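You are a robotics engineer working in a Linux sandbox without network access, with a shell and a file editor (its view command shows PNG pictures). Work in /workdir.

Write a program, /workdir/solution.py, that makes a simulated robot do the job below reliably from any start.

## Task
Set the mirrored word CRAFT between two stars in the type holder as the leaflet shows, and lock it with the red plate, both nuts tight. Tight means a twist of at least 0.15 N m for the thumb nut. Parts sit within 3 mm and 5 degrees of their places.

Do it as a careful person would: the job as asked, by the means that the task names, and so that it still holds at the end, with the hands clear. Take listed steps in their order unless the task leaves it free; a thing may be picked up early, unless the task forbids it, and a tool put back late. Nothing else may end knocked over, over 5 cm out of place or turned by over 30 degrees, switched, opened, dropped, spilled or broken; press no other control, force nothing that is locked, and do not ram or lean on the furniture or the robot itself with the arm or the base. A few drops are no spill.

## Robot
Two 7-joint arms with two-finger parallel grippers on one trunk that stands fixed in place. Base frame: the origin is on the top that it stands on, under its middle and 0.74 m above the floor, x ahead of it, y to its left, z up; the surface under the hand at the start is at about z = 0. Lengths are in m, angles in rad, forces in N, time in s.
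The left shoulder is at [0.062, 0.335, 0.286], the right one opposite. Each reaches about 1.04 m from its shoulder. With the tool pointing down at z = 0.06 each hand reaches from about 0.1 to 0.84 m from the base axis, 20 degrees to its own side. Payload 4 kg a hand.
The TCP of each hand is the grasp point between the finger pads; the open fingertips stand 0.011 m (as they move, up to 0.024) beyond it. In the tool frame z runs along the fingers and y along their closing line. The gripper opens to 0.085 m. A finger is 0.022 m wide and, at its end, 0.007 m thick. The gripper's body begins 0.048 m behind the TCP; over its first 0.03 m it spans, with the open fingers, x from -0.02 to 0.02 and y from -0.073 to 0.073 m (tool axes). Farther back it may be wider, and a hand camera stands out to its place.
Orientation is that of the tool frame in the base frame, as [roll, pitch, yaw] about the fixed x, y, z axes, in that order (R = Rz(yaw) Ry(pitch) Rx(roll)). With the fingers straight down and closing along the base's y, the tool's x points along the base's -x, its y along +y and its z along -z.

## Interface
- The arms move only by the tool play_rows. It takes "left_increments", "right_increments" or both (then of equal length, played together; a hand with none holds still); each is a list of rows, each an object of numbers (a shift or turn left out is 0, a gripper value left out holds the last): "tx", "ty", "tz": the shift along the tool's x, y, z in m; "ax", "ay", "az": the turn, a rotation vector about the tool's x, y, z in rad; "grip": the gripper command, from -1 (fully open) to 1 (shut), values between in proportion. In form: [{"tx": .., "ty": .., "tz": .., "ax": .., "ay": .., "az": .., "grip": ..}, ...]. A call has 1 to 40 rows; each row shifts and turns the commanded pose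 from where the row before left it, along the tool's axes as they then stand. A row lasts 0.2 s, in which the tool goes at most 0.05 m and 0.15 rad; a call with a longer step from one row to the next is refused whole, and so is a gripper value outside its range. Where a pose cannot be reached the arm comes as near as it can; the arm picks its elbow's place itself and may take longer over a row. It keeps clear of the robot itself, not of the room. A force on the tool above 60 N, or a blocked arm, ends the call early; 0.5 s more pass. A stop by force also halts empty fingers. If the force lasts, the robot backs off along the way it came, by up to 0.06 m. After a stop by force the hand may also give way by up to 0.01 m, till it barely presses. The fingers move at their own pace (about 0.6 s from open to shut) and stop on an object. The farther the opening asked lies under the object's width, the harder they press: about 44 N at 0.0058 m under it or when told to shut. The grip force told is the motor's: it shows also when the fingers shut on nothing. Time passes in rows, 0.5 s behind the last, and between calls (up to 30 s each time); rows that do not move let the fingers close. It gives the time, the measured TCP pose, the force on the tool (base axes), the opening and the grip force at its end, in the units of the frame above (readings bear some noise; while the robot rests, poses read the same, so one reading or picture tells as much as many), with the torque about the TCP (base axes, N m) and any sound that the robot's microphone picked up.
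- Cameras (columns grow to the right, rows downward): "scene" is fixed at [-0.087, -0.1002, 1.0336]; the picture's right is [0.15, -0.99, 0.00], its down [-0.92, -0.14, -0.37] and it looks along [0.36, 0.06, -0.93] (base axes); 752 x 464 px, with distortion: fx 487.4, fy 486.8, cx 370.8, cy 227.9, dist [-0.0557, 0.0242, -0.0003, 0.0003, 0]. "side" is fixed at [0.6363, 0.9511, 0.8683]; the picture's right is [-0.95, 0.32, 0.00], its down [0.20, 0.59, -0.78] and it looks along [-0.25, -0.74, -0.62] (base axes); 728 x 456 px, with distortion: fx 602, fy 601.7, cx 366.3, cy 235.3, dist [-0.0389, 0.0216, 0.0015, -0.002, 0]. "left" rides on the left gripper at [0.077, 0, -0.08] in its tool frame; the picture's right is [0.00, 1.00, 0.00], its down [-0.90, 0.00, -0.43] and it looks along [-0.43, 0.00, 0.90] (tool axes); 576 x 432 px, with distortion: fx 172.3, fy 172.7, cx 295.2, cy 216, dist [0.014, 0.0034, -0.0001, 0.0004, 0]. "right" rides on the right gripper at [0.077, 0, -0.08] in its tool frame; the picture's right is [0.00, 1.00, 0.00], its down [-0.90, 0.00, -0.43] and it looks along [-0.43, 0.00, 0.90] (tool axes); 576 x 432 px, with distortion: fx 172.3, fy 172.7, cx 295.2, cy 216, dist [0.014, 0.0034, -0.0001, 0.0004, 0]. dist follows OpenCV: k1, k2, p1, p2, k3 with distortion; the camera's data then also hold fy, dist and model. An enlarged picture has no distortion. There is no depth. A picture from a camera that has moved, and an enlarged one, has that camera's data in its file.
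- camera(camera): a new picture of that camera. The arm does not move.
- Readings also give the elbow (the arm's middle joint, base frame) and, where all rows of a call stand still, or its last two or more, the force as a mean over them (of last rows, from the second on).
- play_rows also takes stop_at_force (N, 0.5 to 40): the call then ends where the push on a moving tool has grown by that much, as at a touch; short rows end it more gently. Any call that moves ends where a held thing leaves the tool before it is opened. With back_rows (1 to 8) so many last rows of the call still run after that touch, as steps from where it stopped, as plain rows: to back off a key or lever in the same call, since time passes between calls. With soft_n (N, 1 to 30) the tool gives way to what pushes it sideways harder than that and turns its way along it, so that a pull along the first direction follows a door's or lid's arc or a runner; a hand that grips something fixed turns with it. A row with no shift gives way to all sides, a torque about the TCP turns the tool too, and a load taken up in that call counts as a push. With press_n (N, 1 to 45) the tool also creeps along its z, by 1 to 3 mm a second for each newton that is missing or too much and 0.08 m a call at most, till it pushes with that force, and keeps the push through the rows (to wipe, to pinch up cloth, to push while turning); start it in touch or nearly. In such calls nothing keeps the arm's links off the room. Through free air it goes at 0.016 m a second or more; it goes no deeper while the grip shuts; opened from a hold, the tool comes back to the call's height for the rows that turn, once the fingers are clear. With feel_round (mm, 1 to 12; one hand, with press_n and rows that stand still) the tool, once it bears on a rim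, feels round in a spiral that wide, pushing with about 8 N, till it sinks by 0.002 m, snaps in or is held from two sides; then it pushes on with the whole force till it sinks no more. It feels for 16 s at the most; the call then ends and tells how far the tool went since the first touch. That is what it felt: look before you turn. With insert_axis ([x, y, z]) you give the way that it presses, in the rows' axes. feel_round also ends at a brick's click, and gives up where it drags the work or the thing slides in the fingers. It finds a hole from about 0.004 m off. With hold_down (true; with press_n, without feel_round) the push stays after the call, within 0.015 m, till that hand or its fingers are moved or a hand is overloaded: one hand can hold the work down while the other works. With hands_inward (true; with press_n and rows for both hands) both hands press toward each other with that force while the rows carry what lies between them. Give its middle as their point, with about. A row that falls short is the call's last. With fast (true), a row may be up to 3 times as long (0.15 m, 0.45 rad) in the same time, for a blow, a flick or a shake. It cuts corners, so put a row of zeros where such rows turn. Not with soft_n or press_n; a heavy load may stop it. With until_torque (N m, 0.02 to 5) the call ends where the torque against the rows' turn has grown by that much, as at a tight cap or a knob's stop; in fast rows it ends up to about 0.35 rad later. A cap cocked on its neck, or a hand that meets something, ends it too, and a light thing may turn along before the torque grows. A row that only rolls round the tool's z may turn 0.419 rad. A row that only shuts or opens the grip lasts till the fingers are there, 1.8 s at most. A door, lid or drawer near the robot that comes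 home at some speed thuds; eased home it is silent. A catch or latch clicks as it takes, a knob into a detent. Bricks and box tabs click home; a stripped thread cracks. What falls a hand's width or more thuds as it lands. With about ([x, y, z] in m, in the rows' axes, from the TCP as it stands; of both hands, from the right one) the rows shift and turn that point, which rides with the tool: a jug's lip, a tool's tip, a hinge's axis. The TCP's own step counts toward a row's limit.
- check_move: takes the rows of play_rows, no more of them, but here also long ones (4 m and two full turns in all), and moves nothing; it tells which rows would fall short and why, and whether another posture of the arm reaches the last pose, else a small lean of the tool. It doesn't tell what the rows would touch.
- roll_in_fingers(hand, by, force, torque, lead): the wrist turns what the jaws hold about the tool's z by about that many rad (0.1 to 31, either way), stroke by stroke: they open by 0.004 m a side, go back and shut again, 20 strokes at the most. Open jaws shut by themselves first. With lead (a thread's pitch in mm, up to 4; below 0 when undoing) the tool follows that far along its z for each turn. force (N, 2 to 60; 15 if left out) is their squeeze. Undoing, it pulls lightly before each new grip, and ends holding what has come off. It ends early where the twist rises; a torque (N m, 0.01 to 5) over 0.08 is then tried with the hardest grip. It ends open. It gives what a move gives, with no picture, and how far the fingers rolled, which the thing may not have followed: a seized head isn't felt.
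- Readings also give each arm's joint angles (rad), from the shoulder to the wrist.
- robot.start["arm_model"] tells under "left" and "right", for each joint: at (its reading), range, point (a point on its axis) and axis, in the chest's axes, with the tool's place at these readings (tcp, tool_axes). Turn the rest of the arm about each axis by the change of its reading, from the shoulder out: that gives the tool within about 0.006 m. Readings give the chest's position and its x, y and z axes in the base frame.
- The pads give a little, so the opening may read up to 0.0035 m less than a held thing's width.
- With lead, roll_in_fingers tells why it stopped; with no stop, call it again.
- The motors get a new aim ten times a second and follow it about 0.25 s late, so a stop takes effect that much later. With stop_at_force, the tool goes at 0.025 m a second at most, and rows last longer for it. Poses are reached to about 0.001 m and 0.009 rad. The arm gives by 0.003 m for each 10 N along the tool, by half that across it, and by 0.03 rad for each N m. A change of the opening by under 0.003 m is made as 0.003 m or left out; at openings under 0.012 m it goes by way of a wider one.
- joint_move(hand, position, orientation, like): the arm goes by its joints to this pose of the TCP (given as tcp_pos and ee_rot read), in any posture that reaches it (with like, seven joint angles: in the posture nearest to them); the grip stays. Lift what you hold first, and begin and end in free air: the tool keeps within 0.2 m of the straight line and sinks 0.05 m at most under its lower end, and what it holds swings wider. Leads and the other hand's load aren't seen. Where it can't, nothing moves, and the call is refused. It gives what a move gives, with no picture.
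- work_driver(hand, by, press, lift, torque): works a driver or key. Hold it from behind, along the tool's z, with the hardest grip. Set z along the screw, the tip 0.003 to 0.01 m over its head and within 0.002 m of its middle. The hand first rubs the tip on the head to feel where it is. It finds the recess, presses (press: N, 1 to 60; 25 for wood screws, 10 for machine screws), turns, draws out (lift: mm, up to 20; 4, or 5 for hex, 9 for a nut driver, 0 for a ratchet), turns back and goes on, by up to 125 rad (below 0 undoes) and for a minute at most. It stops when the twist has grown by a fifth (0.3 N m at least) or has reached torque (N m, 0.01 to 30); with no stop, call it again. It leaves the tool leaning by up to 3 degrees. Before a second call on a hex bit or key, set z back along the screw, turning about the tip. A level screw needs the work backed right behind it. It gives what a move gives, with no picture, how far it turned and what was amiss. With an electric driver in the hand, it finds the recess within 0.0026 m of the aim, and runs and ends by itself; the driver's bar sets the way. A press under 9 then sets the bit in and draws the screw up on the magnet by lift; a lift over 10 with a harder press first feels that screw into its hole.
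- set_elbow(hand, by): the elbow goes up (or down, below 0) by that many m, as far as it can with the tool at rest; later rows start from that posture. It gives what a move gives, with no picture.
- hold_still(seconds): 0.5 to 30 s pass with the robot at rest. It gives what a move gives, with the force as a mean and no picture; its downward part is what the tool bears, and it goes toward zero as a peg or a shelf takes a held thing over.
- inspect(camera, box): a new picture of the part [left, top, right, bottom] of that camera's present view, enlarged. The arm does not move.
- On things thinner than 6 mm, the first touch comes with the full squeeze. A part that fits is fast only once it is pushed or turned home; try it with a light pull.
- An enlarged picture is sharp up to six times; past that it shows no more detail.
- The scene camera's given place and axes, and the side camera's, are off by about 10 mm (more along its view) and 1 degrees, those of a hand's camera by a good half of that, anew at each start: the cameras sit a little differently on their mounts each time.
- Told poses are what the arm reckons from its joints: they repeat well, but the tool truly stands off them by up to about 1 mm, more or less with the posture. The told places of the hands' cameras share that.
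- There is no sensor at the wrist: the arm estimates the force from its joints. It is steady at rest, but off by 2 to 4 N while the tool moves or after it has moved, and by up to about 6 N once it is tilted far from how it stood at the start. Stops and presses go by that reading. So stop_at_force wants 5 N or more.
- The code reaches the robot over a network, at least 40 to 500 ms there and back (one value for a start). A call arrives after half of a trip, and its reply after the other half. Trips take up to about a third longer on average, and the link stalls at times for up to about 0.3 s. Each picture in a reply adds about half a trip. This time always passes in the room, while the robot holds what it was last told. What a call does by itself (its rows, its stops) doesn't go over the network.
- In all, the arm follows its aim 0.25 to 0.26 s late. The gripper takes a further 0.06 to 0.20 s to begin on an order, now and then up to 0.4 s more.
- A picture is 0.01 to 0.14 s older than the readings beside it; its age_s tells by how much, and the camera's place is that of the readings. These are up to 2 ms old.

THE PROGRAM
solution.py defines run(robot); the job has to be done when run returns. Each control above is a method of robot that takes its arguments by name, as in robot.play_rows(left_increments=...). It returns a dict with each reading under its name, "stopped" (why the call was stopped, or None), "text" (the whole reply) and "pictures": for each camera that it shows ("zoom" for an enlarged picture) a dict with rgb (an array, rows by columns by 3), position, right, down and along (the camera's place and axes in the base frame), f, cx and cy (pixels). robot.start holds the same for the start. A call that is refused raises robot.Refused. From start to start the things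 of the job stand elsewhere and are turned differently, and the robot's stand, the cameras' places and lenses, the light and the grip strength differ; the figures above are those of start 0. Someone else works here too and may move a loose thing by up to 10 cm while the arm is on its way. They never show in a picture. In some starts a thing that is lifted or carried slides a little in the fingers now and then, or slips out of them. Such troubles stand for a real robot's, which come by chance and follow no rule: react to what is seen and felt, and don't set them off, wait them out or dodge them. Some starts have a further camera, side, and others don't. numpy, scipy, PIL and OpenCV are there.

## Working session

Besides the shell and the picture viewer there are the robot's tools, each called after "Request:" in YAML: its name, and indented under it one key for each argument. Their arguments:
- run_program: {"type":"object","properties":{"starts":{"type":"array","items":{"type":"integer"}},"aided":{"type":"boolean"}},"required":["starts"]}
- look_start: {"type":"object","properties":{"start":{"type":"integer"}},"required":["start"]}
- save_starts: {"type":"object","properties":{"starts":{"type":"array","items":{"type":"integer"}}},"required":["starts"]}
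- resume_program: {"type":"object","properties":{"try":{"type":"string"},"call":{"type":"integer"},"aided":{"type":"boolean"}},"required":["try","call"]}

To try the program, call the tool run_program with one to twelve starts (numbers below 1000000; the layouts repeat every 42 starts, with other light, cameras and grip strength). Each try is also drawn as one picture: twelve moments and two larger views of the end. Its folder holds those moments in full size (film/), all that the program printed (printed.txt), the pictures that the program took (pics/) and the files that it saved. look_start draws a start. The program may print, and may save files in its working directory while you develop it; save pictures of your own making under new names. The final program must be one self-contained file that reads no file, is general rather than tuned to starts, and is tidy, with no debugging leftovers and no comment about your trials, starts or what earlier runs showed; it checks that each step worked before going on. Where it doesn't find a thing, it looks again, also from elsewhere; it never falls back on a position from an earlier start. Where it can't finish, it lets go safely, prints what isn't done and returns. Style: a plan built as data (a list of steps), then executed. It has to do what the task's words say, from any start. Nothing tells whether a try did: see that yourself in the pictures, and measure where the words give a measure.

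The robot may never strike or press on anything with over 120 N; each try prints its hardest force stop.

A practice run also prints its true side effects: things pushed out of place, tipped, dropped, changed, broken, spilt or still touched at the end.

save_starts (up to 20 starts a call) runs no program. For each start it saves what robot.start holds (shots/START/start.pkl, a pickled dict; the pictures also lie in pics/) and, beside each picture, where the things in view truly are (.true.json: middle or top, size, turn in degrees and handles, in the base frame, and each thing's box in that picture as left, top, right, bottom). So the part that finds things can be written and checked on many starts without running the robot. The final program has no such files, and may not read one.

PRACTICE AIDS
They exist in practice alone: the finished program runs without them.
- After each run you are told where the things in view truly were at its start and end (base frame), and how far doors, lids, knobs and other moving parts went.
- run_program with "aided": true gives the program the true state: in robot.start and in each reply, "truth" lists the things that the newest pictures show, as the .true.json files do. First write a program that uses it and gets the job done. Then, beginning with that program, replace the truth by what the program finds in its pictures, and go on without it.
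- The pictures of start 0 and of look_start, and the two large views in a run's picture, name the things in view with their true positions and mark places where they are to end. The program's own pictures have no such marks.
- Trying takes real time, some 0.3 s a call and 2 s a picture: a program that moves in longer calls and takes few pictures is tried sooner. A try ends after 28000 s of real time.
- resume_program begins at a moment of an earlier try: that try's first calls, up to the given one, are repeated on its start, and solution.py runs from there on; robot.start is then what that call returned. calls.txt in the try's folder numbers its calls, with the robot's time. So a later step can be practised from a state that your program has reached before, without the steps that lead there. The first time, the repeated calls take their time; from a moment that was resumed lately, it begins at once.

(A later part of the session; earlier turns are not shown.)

```bash
cd /workdir/dev && cat p1_vision.py
```

```text
# ---------------------------------------------------------------- seeing

class View:
    """A picture with the pose of its camera."""

    def __init__(self, picture, correction=np.eye(4)):
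        told = shift(*picture["position"])
        axes = np.array([picture["right"], picture["down"], picture["along"]]).T
        told[:3, :3] = Rotation.from_matrix(axes).as_matrix()
        self.told, self.pose = told, told @ correction
        self.focus = np.array([picture["f"], picture.get("fy", picture["f"])])
        self.centre = np.array([picture["cx"], picture["cy"]])
        self.lens = picture.get("dist", np.zeros(5))
        self.rgb = np.asarray(picture["rgb"], np.float32)
        self.clear = np.ones(self.rgb.shape[:2], np.uint8)

    def without(self, solids):
        """The same view with what these solids hide left out of account."""
        view = copy(self)
        view.clear = self.clear.copy()
        for corners in (solid.corners() for solid in solids):
            if self.depth(corners).min() > 0.004:
                cv2.fillConvexPoly(view.clear, cv2.convexHull(self.pixels(corners).astype(np.int32)), 0)
        return view

    def within(self, inside):
        """The same view, but only where it shows places on the table that pass the test."""
        view = copy(self)
        view.clear = self.clear * inside(self.ground(np.dstack(np.indices(self.clear.shape)[::-1]), 0))
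        return view

    def rays(self, pixels):
        flat = (pixels - self.centre) / self.focus
        rays = np.concatenate([flat, np.ones_like(flat[..., :1])], -1) @ self.pose[:3, :3].T
        return rays / np.linalg.norm(rays, axis=-1, keepdims=True)

    def ground(self, pixels, height):
        """The points at that height which the pixels show."""
        rays = self.rays(pixels)
        return self.pose[:3, 3] + rays * (self.pose[2, 3] - height) / np.maximum(-rays[..., 2:], 0.001)

    def depth(self, points):
        return (points - self.pose[:3, 3]) @ self.pose[:3, 2]

    def pixels(self, points, pose=None):
        pose = self.pose if pose is None else pose
        local = (points - pose[:3, 3]) @ pose[:3, :3]
        flat = local[..., :2] / np.maximum(local[..., 2:], 0.001)
        square = np.minimum((flat * flat).sum(-1, keepdims=True), 5.0)
        return flat * (1 + square * (self.lens[0] + square * self.lens[1])) * self.focus + self.centre

    def read(self, image, pixels):
        """The image's values at a grid of pixels, and which of them are in plain view."""
        pixels = np.clip(pixels, -9, 9999).astype(np.float32)
        values = cv2.remap(image, pixels, None, cv2.INTER_LINEAR, borderMode=cv2.BORDER_REPLICATE)
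        return values, cv2.remap(self.clear, pixels, None, cv2.INTER_NEAREST) > 0

    def shows(self, points):
        """Which of the points are in plain view."""
        return self.read(self.rgb, self.pixels(np.atleast_2d(points))[None])[1][0]

    def paleness(self, points):
        """How far from brown the picture is at these points."""
        red, _, blue = self.read(self.rgb, self.pixels(points)[None])[0][0].T
        return np.mean(blue / (red + 1))

    def tinted(self, model, explained=()):
        """How surely each pixel has the model's colour, from -1 to 1, but at most 0 on the explained solids."""
        votes = np.clip(cv2.GaussianBlur(tones(self.rgb, model.tint[:3]), (0, 0), 0.7) + model.tint[3], -1, 1)
        votes[(self.rgb.max(2) > 245) & (model.tint is BRASSY)] = 0      # glare bleaches the gold
        return np.minimum(votes * self.clear, self.without(explained).clear)

    def smoothed(self, model, size, point):
        """The picture's tones with no detail finer than the given size at that point."""
        pixels = size * self.focus[0] / np.linalg.norm(point - self.pose[:3, 3])
        return cv2.GaussianBlur(tones(self.rgb, model.mix), (0, 0), max(0.4 * pixels, 0.3))


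def tones(rgb, mix):
    """Mixtures of the colours on a log scale, so that exposure and colour cast only add a constant."""
    return np.log(np.asarray(rgb, np.float32) + 15) @ np.float32(mix).T


def pattern(model, cell):
    """The model's look in tones, on a grid of the given cell size."""
    middle, _, length, width = model.window
    size = np.round(np.array([length, width]) * MM / cell).astype(int)
    canvas = np.full((size[1] * 4, size[0] * 4, 3), TABLE, np.uint8)
    for outlines, colour in model.paint:
        lines = [(np.array(line) - (middle, 0)) * 4 * MM / cell + size * 2 - 0.5 for line in outlines]
        cv2.fillPoly(canvas, [np.round(line * 16).astype(np.int32) for line in lines], colour, cv2.LINE_AA, 4)
    look = cv2.resize(cv2.GaussianBlur(tones(canvas, model.mix), (0, 0), 1.5), tuple(size), interpolation=cv2.INTER_AREA)
    return look - look.mean((0, 1))


def likeness(view, image, model, look, pose, reach, cell):
    """How like the model the picture is (at most 1) when it is shifted from the pose by up to reach.

    Gives a grid of scores and the grid of the places that they are for.
    """
    middle = pose @ shift(model.window[0] * MM, 0, model.window[1] * MM)
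    plane = middle @ turn(x=model.slope)
    counts = look.shape[1::-1] + 2 * np.ceil(np.ones(2) * reach / cell).astype(int)
    along, across = ((np.arange(n) - (n - 1) / 2) * cell for n in counts)
    grid = plane[:3, 3] + along[None, :, None] * plane[:3, 0] + across[:, None, None] * plane[:3, 1]
    patch, seen = view.read(image, view.pixels(grid))
    seen = seen.astype(np.float32)
    patch = (patch - patch.mean((0, 1))) * seen[..., None]
    rows, columns = look.shape[:2]

    def window_sums(values):
        table = cv2.integral(values, sdepth=cv2.CV_64F)
        return table[rows:, columns:] - table[rows:, :-columns] - table[:-rows, columns:] + table[:-rows, :-columns]

    def weighed_by(weights):
        return cv2.matchTemplate(seen, np.ascontiguousarray(weights), cv2.TM_CCORR)

    count = np.maximum(window_sums(seen), 1)
    patch_sum, look_sum = window_sums(patch), np.dstack([weighed_by(look[..., k]) for k in range(3)])
    common = cv2.matchTemplate(patch, look, cv2.TM_CCORR) - (patch_sum * look_sum).sum(-1) / count
    patch_spread = window_sums((patch * patch).sum(-1)) - (patch_sum * patch_sum).sum(-1) / count
    look_spread = weighed_by((look * look).sum(-1)) - (look_sum * look_sum).sum(-1) / count
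    scores = 2 * common / (patch_spread + np.maximum(look_spread, 0.7 * (look * look).sum()))
    scores *= np.minimum(count / (0.8 * rows * columns), 1)
    places = (grid[:len(scores), :scores.shape[1]] + grid[rows - 1:, columns - 1:]) / 2
    if model.slope:
        rays = places - view.pose[:3, 3]
        places = places + rays * (middle[2, 3] - places[..., 2:]) / np.minimum(rays[..., 2:], -0.001)
    return scores, places - middle[:3, 3] + pose[:3, 3]


def best_match(view, model, poses, reach, cell):
    """The score and the pose that suit the picture best when the model is shifted from any of the poses."""
    image, look = view.smoothed(model, cell, poses[len(poses) // 2][:3, 3]), pattern(model, cell)
    best = (-1.0, poses[0])
    for pose in poses:
        scores, places = likeness(view, image, model, look, pose, reach, cell)
        top = np.unravel_index(scores.argmax(), scores.shape)
        if scores[top] > best[0]:
            best = (scores[top], shift(*places[top] - pose[:3, 3]) @ pose)
    return best


def turned(pose, span, step):
    """The pose turned about its z in steps, over the given span in all."""
    count = max(1, round(span / step))
    return [pose @ turn(z=(k - count // 2) * step) for k in range(count)]


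def search(view, model, guess, reach, cell, span=None):
    """Match in a coarse and a fine pass; span limits the turns that are tried round that of the guess."""
    step = min(np.radians(10), 6 * cell / (model.window[2] * MM))
    _, pose = best_match(view, model, turned(guess, span or model.repeat, step), reach, cell)
    return best_match(view, model, turned(pose, 1.75 * step if model.repeat else 0, step / 4), 3 * cell, cell / 2)


def spots(view, model, middle, reach, least):
    """The poses of all the places that look like a small round model, the best first."""
    cell = 0.003
    image = view.smoothed(model, cell, middle[:3, 3])
    scores, places = likeness(view, image, model, pattern(model, cell), middle, reach, cell)
    peaks = (scores >= cv2.dilate(scores, np.ones((13, 13), np.uint8))) & (scores > least)
    return [shift(*place) for place in places[peaks][np.argsort(-scores[peaks])]]


@dataclass
class Marks:
    """Where pieces of a model's edges were seen in a view."""
    view: View
    sought: np.ndarray      # the pieces that should have shown
    found: np.ndarray       # those that did
    pixels: np.ndarray
    normals: np.ndarray     # in the picture, scaled from pixels to m, and shorter where the edge is in doubt

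    def misses(self, pose, camera=None):
        return ((self.view.pixels(carry(pose, self.found[:, :3]), camera) - self.pixels) * self.normals).sum(1)


def find_edges(view, edges, pose, span):
    """Seek each visible piece of edge within span of where the pose puts it."""
    middles, halves, outward = np.hsplit(moved(edges, pose)[:, :9], 3)
    facing = ((view.pose[:3, 3] - middles) * outward).sum(1)
    starts, ends = view.pixels(middles - halves), view.pixels(middles + halves)
    centres, lines = (starts + ends) / 2, ends - starts
    normals = lines[:, ::-1] * (-1, 1) / np.maximum(np.linalg.norm(lines, axis=1, keepdims=True), 1e-6)
    normals *= np.sign(((view.pixels(middles + outward * MM) - centres) * normals).sum(1, keepdims=True))
    scale = view.focus[0] / np.maximum(view.depth(middles), 0.01)
    offsets = np.linspace(-1, 1, 41)
    extent = np.maximum(span * scale, 3.0)
    outlines = centres + normals * (edges[:, 13] * scale)[:, None]
    grid = (outlines[:, None, None] + lines[:, None, None] * np.linspace(-0.5, 0.5, 15)[None, None, :, None]
            + (normals * extent[:, None])[:, None, None] * offsets[None, :, None, None])
    colours, seen = view.read(cv2.GaussianBlur(view.rgb, (0, 0), 0.9), grid.reshape(len(edges), -1, 2))
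    sought = seen.all(1) & (facing * edges[:, 12] >= 0)
    profiles = colours.reshape(len(edges), len(offsets), -1, 3).mean(2)
    fall = -np.gradient(profiles, axis=1) / (extent[:, None, None] * (offsets[1] - offsets[0]))
    any_contrast = np.hypot(fall.mean(2), 2 * (fall[..., 0] - fall[..., 2]))
    strength = np.where(edges[:, 9:12].any(1)[:, None], (fall * edges[:, None, 9:12]).sum(2), any_contrast)
    peaks = (strength[:, 1:-1] >= strength[:, :-2]) & (strength[:, 1:-1] > strength[:, 2:])
    merit = np.where(peaks, strength[:, 1:-1] * (1 - 0.5 * offsets[1:-1] ** 2), 0)
    rows, top = np.arange(len(edges)), merit.argmax(1) + 1
    before, peak, after = (strength[rows, top + k] for k in (-1, 0, 1))
    offset = offsets[top] + (offsets[1] - offsets[0]) * (after - before) / np.maximum(4 * peak - 2 * before - 2 * after, 1e-6)
    good = sought & (merit.max(1) > max(0.8, 0.12 * np.median(merit.max(1))))
    pixels = centres + normals * (offset * extent)[:, None]
    scale *= np.hypot(1, edges[:, 14] * facing / np.linalg.norm(view.pose[:3, 3] - middles, axis=1) / 0.0001)
    return Marks(view, edges[sought], edges[good], pixels[good], (normals / scale[:, None])[good])


def least_misses(misses, spread, tolerance, change):
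    """Robust least squares: improve the change, of about the given spread, that is to make the misses vanish."""
    slopes = np.array([(misses(change + probe * 0.01) - misses(change - probe * 0.01)) * 50
                       for probe in np.diag(spread)]).T
    scaled = change / np.maximum(spread, 1e-9)
    for _ in range(8):
        errors = misses(scaled * spread)
        weighted = slopes.T / (tolerance ** 2 + errors ** 2)
        scaled -= np.linalg.solve(weighted @ slopes + np.eye(len(spread)), weighted @ errors + scaled)
    return scaled * spread


def agreement(marks, misses):
    """The share of the edges that lie within a pixel, or 0.3 mm, of where they should: the lesser of x and y."""
    close = [m.found[np.abs(miss) < np.maximum(np.linalg.norm(m.normals, axis=1), 0.0003)]
             for m, miss in zip(marks, misses)]
    agreeing, sought = ((np.vstack(pieces)[:, 6:8] ** 2).sum(0) for pieces in (close, [m.sought for m in marks]))
    return min(agreeing / np.maximum(sought, 5))


def fit(views, edges, pose, spread, span=0.002):
    """Refine a pose by its edges.  Gives the pose, the share of the edges that agree, and the marks."""
    prior, change = pose, np.zeros(6)
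    for span in (span, span / 2, 0.0006):
        marks = [find_edges(view, edges, pose, span) for view in views]
        change = least_misses(lambda step: np.concatenate([m.misses(prior @ nudge(step)) for m in marks]),
                              np.array(spread), span / 4, change)
        pose = prior @ nudge(change)
    return pose, agreement(marks, [m.misses(pose) for m in marks]), marks


def patches(view, model, explained):
    """The places of the patches that have the model's colour and about its size."""
    _, _, stats, centres = cv2.connectedComponentsWithStats(np.uint8(view.tinted(model, explained) > 0.7))
    points = view.ground(centres[1:], 0.015)
    areas = stats[1:, cv2.CC_STAT_AREA] * (view.depth(points) / view.focus[0] / model.radius()) ** 2
    return [shift(*point[:2]) for point in points[(areas > 0.12) & (areas < 8)]]


def crossings(poses, solid, eyes, rays):
    """How far along each ray it enters and leaves the solid, for each pose; the other way round where it misses."""
    poses = np.float32(poses @ solid.pose)
    axes = poses[:, :3, :3].transpose(0, 2, 1)
    slopes = 1 / (axes @ rays + 1e-12)
    middles, spans = axes @ (poses[:, :3, 3:] - eyes) * slopes, np.float32(solid.half)[:, None] * np.abs(slopes)
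    return (middles - spans).max(1), (middles + spans).min(1)


def sightlines(view, model, place, explained):
    """Eyes, rays and votes, a column each, for pixels on and round what has the model's colour near the place."""
    votes = view.tinted(model, explained)
    scale = view.focus[0] / view.depth(place[:3, 3])
    offsets = np.dstack(np.indices(votes.shape)[::-1]) - view.pixels(raised(place, 0.015)[:3, 3])
    core = np.uint8((votes > 0.7) & (np.linalg.norm(offsets, axis=2) < (1.5 * model.radius() + 0.02) * scale))
    core = cv2.morphologyEx(core, cv2.MORPH_OPEN, np.ones((int(0.002 * scale) + 1,) * 2, np.uint8))
    chosen = np.argwhere((cv2.distanceTransform(1 - core, cv2.DIST_L2, 3) < 0.008 * scale) & (votes != 0))
    chosen = np.random.default_rng(0).permutation(chosen)[:500]
    return np.float32(np.c_[np.tile(view.pose[:3, 3], (len(chosen), 1)), view.rays(chosen[:, ::-1]), votes[tuple(chosen.T)]]).T


def meeting_point(lines, guess):
    """The point nearest to lines, each given by a point and a direction; the guess settles what they leave open."""
    across = [np.eye(3) - np.outer(line[3:], line[3:]) / (line[3:] @ line[3:]) for line in lines]
    return np.linalg.solve(sum(across) + 0.1 * np.eye(3), sum(a @ line[:3] for a, line in zip(across, lines)) + 0.1 * guess)


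def fit_silhouette(views, model, place, explained, solids):
    """The pose, however tilted, in which the model best covers its colour in the views, and how well (at most 1).

    The solids are what is known to be round it: they hide it, and it cannot reach into them.
    """
    bundles = [sightlines(view, model, place, explained) for view in views]
    eyes, rays, (votes,) = np.vsplit(np.hstack(bundles), (3, 6))
    if (votes > 0.7).sum() < 100:
        return place, 0.0
    ends = np.full(len(votes), 9, np.float32)
    for solid in solids:
        (enter,), (leave,) = crossings(np.eye(4)[None], solid, eyes, rays)
        ends = np.where(enter < leave, np.minimum(ends, enter), ends)
    shape = [solid.at(inverse(model.middle())) for solid in model.shape()]
    corners = np.vstack([solid.corners() for solid in shape])

    def merit(poses, blur):
        chords = np.max([np.minimum(leave, ends) - enter
                         for enter, leave in (crossings(poses, solid, eyes, rays) for solid in shape)], axis=0)
        points = corners @ poses[:, :3, :3].transpose(0, 2, 1) + poses[:, None, :3, 3]
        sunk = np.max([-solid.distance(points) - 0.001 for solid in solids], axis=0).clip(0).mean(1)
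        return np.clip(0.5 + chords / np.float32(blur), 0, 1) @ votes / votes.clip(0).sum() - 100 * sunk

    def anneal(poses, rounds, size):
        """The poses, each improved by random steps of about that size, the best first."""
        merits = merit(poses, 2 * size + 0.002)
        for _ in range(rounds):
            steps = random.normal(size=(len(poses), 6)) * random.uniform(0, 1.5 * size, (len(poses), 1))
            changes = np.tile(np.eye(4), (len(poses), 1, 1))
            changes[:, :3, 3], changes[:, :3, :3] = steps[:, :3], Rotation.from_rotvec(steps[:, 3:] / levers).as_matrix()
            tried = merit(poses @ changes, 2 * size + 0.002)
            poses, merits = np.where((tried > merits)[:, None, None], poses @ changes, poses), np.maximum(tried, merits)
        return poses[np.argsort(-merits)]

    random, half = np.random.default_rng(0), model.solids[0].half
    levers = np.sqrt(half @ half - half ** 2) / 1.5
    middle = meeting_point([bundle[:6, bundle[6] > 0.7].mean(1) for bundle in bundles if bundle[6].max(initial=0) > 0.7],
                           raised(place, 0.015)[:3, 3])
    poses = np.array([pose @ side for pose in turned(shift(*middle), np.pi / 2, np.pi / 12) for side in CUBE_TURNS])
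    poses = anneal(anneal(poses, 16, 0.004)[:48], 40, 0.002)
    for _ in range(2):      # a box looks much alike however it is turned over, so each way is tried
        poses = anneal(np.vstack([poses[:8], poses[0] @ CUBE_TURNS]), 60, 0.0012)
    pose = anneal(poses[:6], 80, 0.0004)[0]
    score = merit(pose[None], 0.003)[0]
    if model.repeat < 2 * np.pi and pose[2, 2] < 0:     # a nut or the plate is the same either way up
        pose = pose @ turn(x=np.pi)
    if not model.repeat:
        pose = pose @ turn(z=np.arctan2(pose[2, 1], pose[2, 0]))
    return pose @ inverse(model.middle()), score
```

```bash
cd /workdir/dev && cat p2_arm.py
```

```text
# ---------------------------------------------------------------- moving

DOWN = turn(x=np.pi)
UPPER_ARM, FOREARM, WRIST_TO_TCP = 0.4208, 0.3143, 0.3095
FULL_OPENING = 0.085
CAMERA = shift(0.077, 0, -0.0814) @ turn(y=np.radians(-25.5)) @ turn(z=np.pi / 2)      # in the tool frame
TRUNK = [cuboid((-48, 48), (-48, 48), (-50, 100), 45), cuboid((-100, 97), (-28, 28), (95, 122)),
         cuboid((-42, 2), (-20, 26), (0, 760), 20), cuboid((-130, 70), (-130, 130), (700, 900))]
TABLE_TOP = cuboid((-2000, 2000), (-2000, 2000), (-100, 0))


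class Setback(Exception):
    """Something did not go as planned; the step may be tried afresh."""


def tool_pose(x, y, z, yaw, lean=0.0):
    """The fingers pointing down, the camera's side heading along yaw and raised by lean."""
    return shift(x, y, z) @ turn(z=yaw) @ turn(y=-lean) @ DOWN


def fingertip(opening):
    """How far the fingertips stand beyond the TCP."""
    return np.sqrt(0.0573 ** 2 - (opening / 2 - 0.0054) ** 2) - 0.0331


def rod(start, end, radius):
    along = end - start
    pose = shift(*(start + end) / 2)
    pose[:3, :3] = Rotation.align_vectors([along], [(0, 0, 1)])[0].as_matrix()
    return Solid(pose, np.array([0, 0, np.linalg.norm(along) / 2]), radius)


def gripper_solids(opening):
    """The parts of the gripper that its own camera sees, in the tool frame."""
    inner, tip = opening / 2 / MM, fingertip(opening) / MM
    solids = [cuboid((-22, 22), (-40, 40), (-85, -55))]
    for side in (-1, 1):
        solids += [cuboid((-12, 12), (side * inner, side * (inner + 16)), (tip - 42, tip + 1)),
                   cuboid((-21, 21), (side * min(inner, 10 + inner / 2), side * (inner + 36)), (-85, tip - 37))]
    return solids


def hand_balls(opening):
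    """Balls (x, y, z, radius) that cover fingers, gripper, camera and wrist, in the tool frame."""
    inner, tip = opening / 2 / MM, fingertip(opening) / MM
    balls = [(0, 0, -80, 44), (0, 0, -120, 44), (77, 0, -85, 27), (-45, 0, -95, 24), (55, 0, -135, 40),
             (0, 0, -170, 46), (0, 0, -215, 46), (0, 0, -260, 46), (0, 0, -310, 56)]
    for side in (-1, 1):
        balls += [(x, side * (inner + 4), tip - 4, 4.5) for x in (-7, 0, 7)]
        balls += [(0, side * (inner + 7), tip - 22, 12), (0, side * (inner + 12), tip - 52, 22)]
    return np.array(balls) * MM


def load_balls(solid):
    """Balls that cover a solid, in rows along its length."""
    radius = solid.half.min()
    ranges = [np.linspace(radius - half, half - radius, int(np.ceil(half / 0.012))) for half in solid.half]
    centres = carry(solid.pose, list(product(*ranges)))
    return np.c_[centres, np.full(len(centres), radius)]


class Arm:
    """One arm with its gripper and camera.

    Ways are planned in postures: the wrist's distance and bearing from the shoulder, the height of
    the TCP, the tool's turn from that bearing, its lean, and the slope of its closing line.
    """

    def __init__(self, cell, side):
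        self.cell, self.side = cell, side
        self.outward = 1 if side == "left" else -1
        self.shoulder = np.array([0.06, 0.33 * self.outward, 0.286])
        self.column = rod(self.shoulder * (1, 1, 0), self.shoulder, 0.05)
        self.correction = np.eye(4)     # from the told pose of the camera to its true one
        self.calibrated = False
        self.aim = self.pose            # the commanded pose, which the tool follows in coarse steps
        self.load = None                # the thing in the fingers
        self.hold = None                # its pose in the tool frame
        self.mishaps = []               # poses that it failed to get to

    def reading(self, name):
        return self.cell.readings[f"{self.side}_{name}"]

    @property
    def pose(self):
        pose = shift(*self.reading("tcp_pos"))
        pose[:3, :3] = Rotation.from_euler("xyz", self.reading("ee_rot")).as_matrix()
        return pose

    @property
    def opening(self):
        return self.reading("grip_width")

    def solids(self, posture=None):
        """The arm as it stands, or would stand in a posture."""
        pose, elbow = self.pose, np.array(self.reading("elbow"))
        if posture is not None:
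            (pose,), (elbow,), _ = self.chain(posture[None])
        wrist, palm, eye = carry(pose, [(0, 0, -WRIST_TO_TCP), (0, 0, -0.05), (0.065, 0, -0.1)])
        return [self.column, rod(self.shoulder, elbow, 0.06), rod(elbow, wrist, 0.055), rod(wrist, palm, 0.05),
                rod(palm, eye, 0.045), cuboid((-22, 22), (-75, 75), (-80, 24)).at(pose)]

    # -- reckoning

    def posture(self, pose):
        out = carry(pose, (0, 0, -WRIST_TO_TCP))[:2] - self.shoulder[:2]
        bearing = np.arctan2(out[1], out[0])
        return np.array([np.hypot(*out), bearing, pose[2, 3], wrap(heading(pose @ DOWN) - bearing),
                         np.arctan2(pose[2, 0], -pose[2, 2]), -np.arcsin(pose[2, 1])])

    def chain(self, postures):
        """Tool poses, elbows and wrists for rows of postures, with the elbow up."""
        radius, bearing, height, spin, lean, slope = postures.T
        poses = np.tile(np.eye(4), (len(postures), 1, 1))
        poses[:, :3, :3] = Rotation.from_euler("ZXY", np.c_[bearing + spin, slope, -lean]).as_matrix() @ DOWN[:3, :3]
        out, up = np.c_[np.cos(bearing), np.sin(bearing), 0 * bearing], np.array([0, 0, 1])
        rise = height - WRIST_TO_TCP * poses[:, 2, 2] - self.shoulder[2]
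        wrists = self.shoulder + out * radius[:, None] + up * rise[:, None]
        poses[:, :3, 3] = wrists + WRIST_TO_TCP * poses[:, :3, 2]
        span = np.hypot(radius, rise)
        bend = (UPPER_ARM ** 2 + span ** 2 - FOREARM ** 2) / (2 * UPPER_ARM * span)
        pitch = (np.arctan2(rise, radius) + np.arccos(np.clip(bend, -1, 1)))[:, None]
        return poses, self.shoulder + UPPER_ARM * (out * np.cos(pitch) + up * np.sin(pitch)), wrists

    def pose_at(self, posture):
        return self.chain(np.array([posture]))[0][0]

    def slack(self, postures, solids, balls):
        """For each posture: what is left of the arm's limits, and its distance from each solid."""
        poses, elbows, wrists = self.chain(postures)
        span = np.linalg.norm(wrists - self.shoulder, axis=1)
        forearm = np.einsum("nij,ni->nj", poses[:, :3, :3], wrists - elbows) / FOREARM     # in the tool frame
        roll = wrap(np.arctan2(forearm[:, 1], -forearm[:, 0] + 1e-9) - np.pi + postures[:, 3]) - postures[:, 3]
        elbow_out = ((elbows - self.shoulder) * (wrists - self.shoulder))[:, :2].sum(1) / postures[:, 0]
        limits = np.c_[span - 0.255, 0.727 - span, forearm[:, 2] + 0.37, (0.98 - forearm[:, 2]) * 0.5,
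                       (2.75 - np.abs(roll)) * 0.1, (2.6 - np.abs(postures[:, 1])) * 0.1, elbow_out - 0.06]
        hand = np.einsum("nij,bj->nbi", poses[:, :3, :3], balls[:, :3]) + poses[:, None, :3, 3]
        links = [elbows + share * (end - elbows) for end in (wrists, self.shoulder) for share in (0.15, 0.4, 0.65)]
        centres, radii = np.hstack([hand, np.stack(links, 1)]), np.r_[balls[:, 3], [0.05] * len(links)]
        return limits, np.array([(solid.distance(centres) - radii).min(1) for solid in solids]).T

    def balls(self, opening, load=None, hold=None):
        carried = [load_balls(load.model.solids[0].at(hold))] if load else []
        return np.vstack([hand_balls(opening), *carried])

    def strain(self, poses, obstacles, balls):
        """How awkward the worst of these poses is for the arm; infinite if one is out of the question."""
        solids, berths = zip(*obstacles)
        limits, gaps = self.slack(np.array([self.posture(pose) for pose in poses]), solids, balls)
        room = (gaps / berths).min()
        failures = sum(any(near(mishap, pose, 0.03, 0.2) for pose in poses) for mishap in self.mishaps)
        if limits.min() < 0 or room < 0.25 or failures > 1:
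            return np.inf
        return 2 * max(0, 1 - room) + np.maximum(0, 1 - limits.min(0) / 0.06).sum() + 3 * failures

    def failure(self, goal, what):
        """The setback to raise when a goal is not got to; such poses are shunned from then on."""
        self.mishaps.append(goal)
        return Setback(f"the {self.side} arm {what}")

    def ways(self, goal):
        """Free ways to the goal, the shortest first, each as finely spaced postures."""
        start, end = self.posture(self.pose), self.posture(goal)
        roll = self.reading("joint angles")[6] * self.outward
        start[3] = wrap(start[3] + roll) - roll
        solids, berths = zip(*self.cell.obstacles(self), (TABLE_TOP, 0.02))
        balls = self.balls(self.opening, self.load, self.hold)
        wanted = np.r_[np.zeros(7), berths]
        allowed = np.minimum(wanted, np.hstack(self.slack(np.array([start, end]), solids, balls)).min(0)) - 0.001
        low, high = np.minimum(start, end), np.maximum(start, end)
        low, high = low - (0.15, 0.4, 0, 0.8, 0.1, 0), high + (0.15, 0.4, 0.3, 0.8, 0.1, 0)
        random = np.random.default_rng(0)
        routes = [np.array([start, *random.uniform(low, high, (stops, 6)), end]) for stops in [0] + [1, 2] * 400]
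        lengths = [np.linalg.norm(np.diff(route, axis=0) * (1, 0.5, 2, 0.12, 0.3, 0.3), axis=1) for route in routes]
        for route, legs in sorted(zip(routes, lengths), key=lambda pair: pair[1].sum()):
            way = np.vstack([np.linspace(a, b, int(leg / 0.012) + 2) for a, b, leg in zip(route, route[1:], legs)])
            if (np.hstack(self.slack(way, solids, balls)) >= allowed).all():
                yield way

    # -- moving

    def rows(self, poses):
        """The rows that lead through the poses."""
        steps = (step_between(a, b) for a, b in zip([self.aim, *poses], poses))
        return [dict(zip(("tx", "ty", "tz", "ax", "ay", "az"), map(float, step))) for step in steps]

    def call(self, control, aim=None, **arguments):
        """Use a control of the robot that is to end at the aim, and notice if the load has gone."""
        try:
            reply = getattr(self.cell.robot, control)(**arguments)
        except self.cell.robot.Refused as refusal:
            raise Setback(f"the robot refused {control}: {refusal}") from refusal
        self.cell.readings.update(reply)
        miss = np.ones(6) if aim is None or reply["stopped"] else step_between(aim, self.pose)
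        self.aim = aim @ nudge(0.3 * miss) if (np.abs(miss) < (0.004,) * 3 + (0.03,) * 3).all() else self.pose
        if self.load:
            self.load.pose = self.pose @ self.hold
            if self.opening < 0.003 or "left the tool" in (reply["stopped"] or ""):
                lost, self.load = self.load, None
                self.cell.lose(lost)
                raise Setback(f"the {lost.model.name} slipped out of the fingers")
        return reply

    def play(self, poses, **options):
        """Go through poses that are a row apart; tells whether that was stopped."""
        parts = (poses[k:k + 40] for k in range(0, len(poses), 40))
        return any(self.call("play_rows", part[-1], **{f"{self.side}_increments": self.rows(part)}, **options)["stopped"]
                   for part in parts)

    def paced(self, way, goal):
        """Poses along a way, a row apart."""
        poses = self.chain(way)[0]
        shifts = np.linalg.norm(np.diff(poses[:, :3, 3], axis=0), axis=1)
        turns = np.linalg.norm(np.diff(np.c_[way[:, 1] + way[:, 3], way[:, 4:]], axis=0), axis=1)
        effort = np.r_[0, np.cumsum(np.maximum(shifts / (0.022 if self.load else 0.045), turns / 0.125) + 1e-6)]
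        marks = np.linspace(0, effort[-1], int(effort[-1]) + 2)[1:-1]
        postures = np.array([np.interp(marks, effort, column) for column in way.T]).T
        return [*(self.chain(postures)[0] if len(marks) else []), goal]

    def travel(self, goal):
        """Go to the goal through free air."""
        for way in islice(self.ways(goal), 4):
            poses = self.paced(way, goal)
            sample = poses[::-max(2, len(poses) // 39 + 1)][::-1]
            reply = self.cell.robot.check_move(**{f"{self.side}_increments": self.rows(sample)})
            if "fall short" not in reply["text"]:
                if self.play(poses) or not near(self.pose, goal, 0.01, 0.06):
                    raise self.failure(goal, "did not get where it was sent")
                return
        raise self.failure(goal, "finds no free way")

    def straight(self, goal, pace=0.015, **options):
        """Go to the goal in a straight line, pace m a row; tells whether it was stopped."""
        start, step = self.aim, step_between(self.aim, goal)
        count = int(max(np.linalg.norm(step[:3]) / pace, np.linalg.norm(step[3:]) / 0.1)) + 1
        stopped = self.play([start @ nudge(step * (k + 1) / count) for k in range(count)], **options)
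        if not stopped and not near(self.pose, goal, 0.005, 0.06):
            raise self.failure(goal, "falls short")
        return stopped

    def untwist(self):
        """If the shoulder is turned over, where its first joint soon runs out, bring it to its usual side."""
        if self.reading("joint angles")[1] < 0:
            posture = np.r_[0.4, self.posture(self.pose)[1:3], 0, 0, 0]
            goal = self.pose_at(posture)
            self.call("joint_move", goal, hand=self.side, position=goal[:3, 3].tolist(),
                      orientation=Rotation.from_matrix(goal[:3, :3]).as_euler("xyz").tolist(),
                      like=[-self.outward * float(posture[1]), 0.3, 0, 1.55, 0, 1.3, 0])

    def settle(self, goal, tolerance):
        """Close in on the goal till it is met within the tolerances for the six parts of a step."""
        for _ in range(4):
            if (np.abs(step_between(self.pose, goal)) < tolerance).all():
                return
            self.straight(goal)

    def grip(self, opening):
        command = float(np.clip(1 - 2 * opening / FULL_OPENING, -1, 1))
        self.call("play_rows", self.aim, **{f"{self.side}_increments": [{"grip": command}]})

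    # -- looking

    def look(self, points=None, past_load=True):
        """A view from the hand, enlarged on the points if any are given; None if they are out of its sight."""
        if points is None:
            picture = self.cell.robot.camera(camera=self.side)["pictures"][self.side]
        else:
            lens = View(self.cell.robot.start["pictures"][self.side])
            size = np.array(lens.rgb.shape[1::-1])
            pixels = lens.pixels(points, self.pose @ CAMERA @ self.correction)
            low, high = np.clip(pixels.min(0), 0, size), np.clip(pixels.max(0), 0, size)
            if (high - low).min() < 2:
                return None
            box = np.ceil(size * max(1 / 6, *(high - low) / size))
            corner = np.clip(np.round((low + high - box) / 2), 0, size - box)
            picture = self.cell.robot.inspect(camera=self.side, box=[int(n) for n in (*corner, *corner + box)])
            picture = picture["pictures"]["zoom"]
        view = View(picture, self.correction).without(self.load.solids() if self.load and past_load else [])
        return view.without(replace(solid, radius=0.001 if self.calibrated else 0.003).at(view.told @ inverse(CAMERA))
                            for solid in gripper_solids(self.opening))
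```

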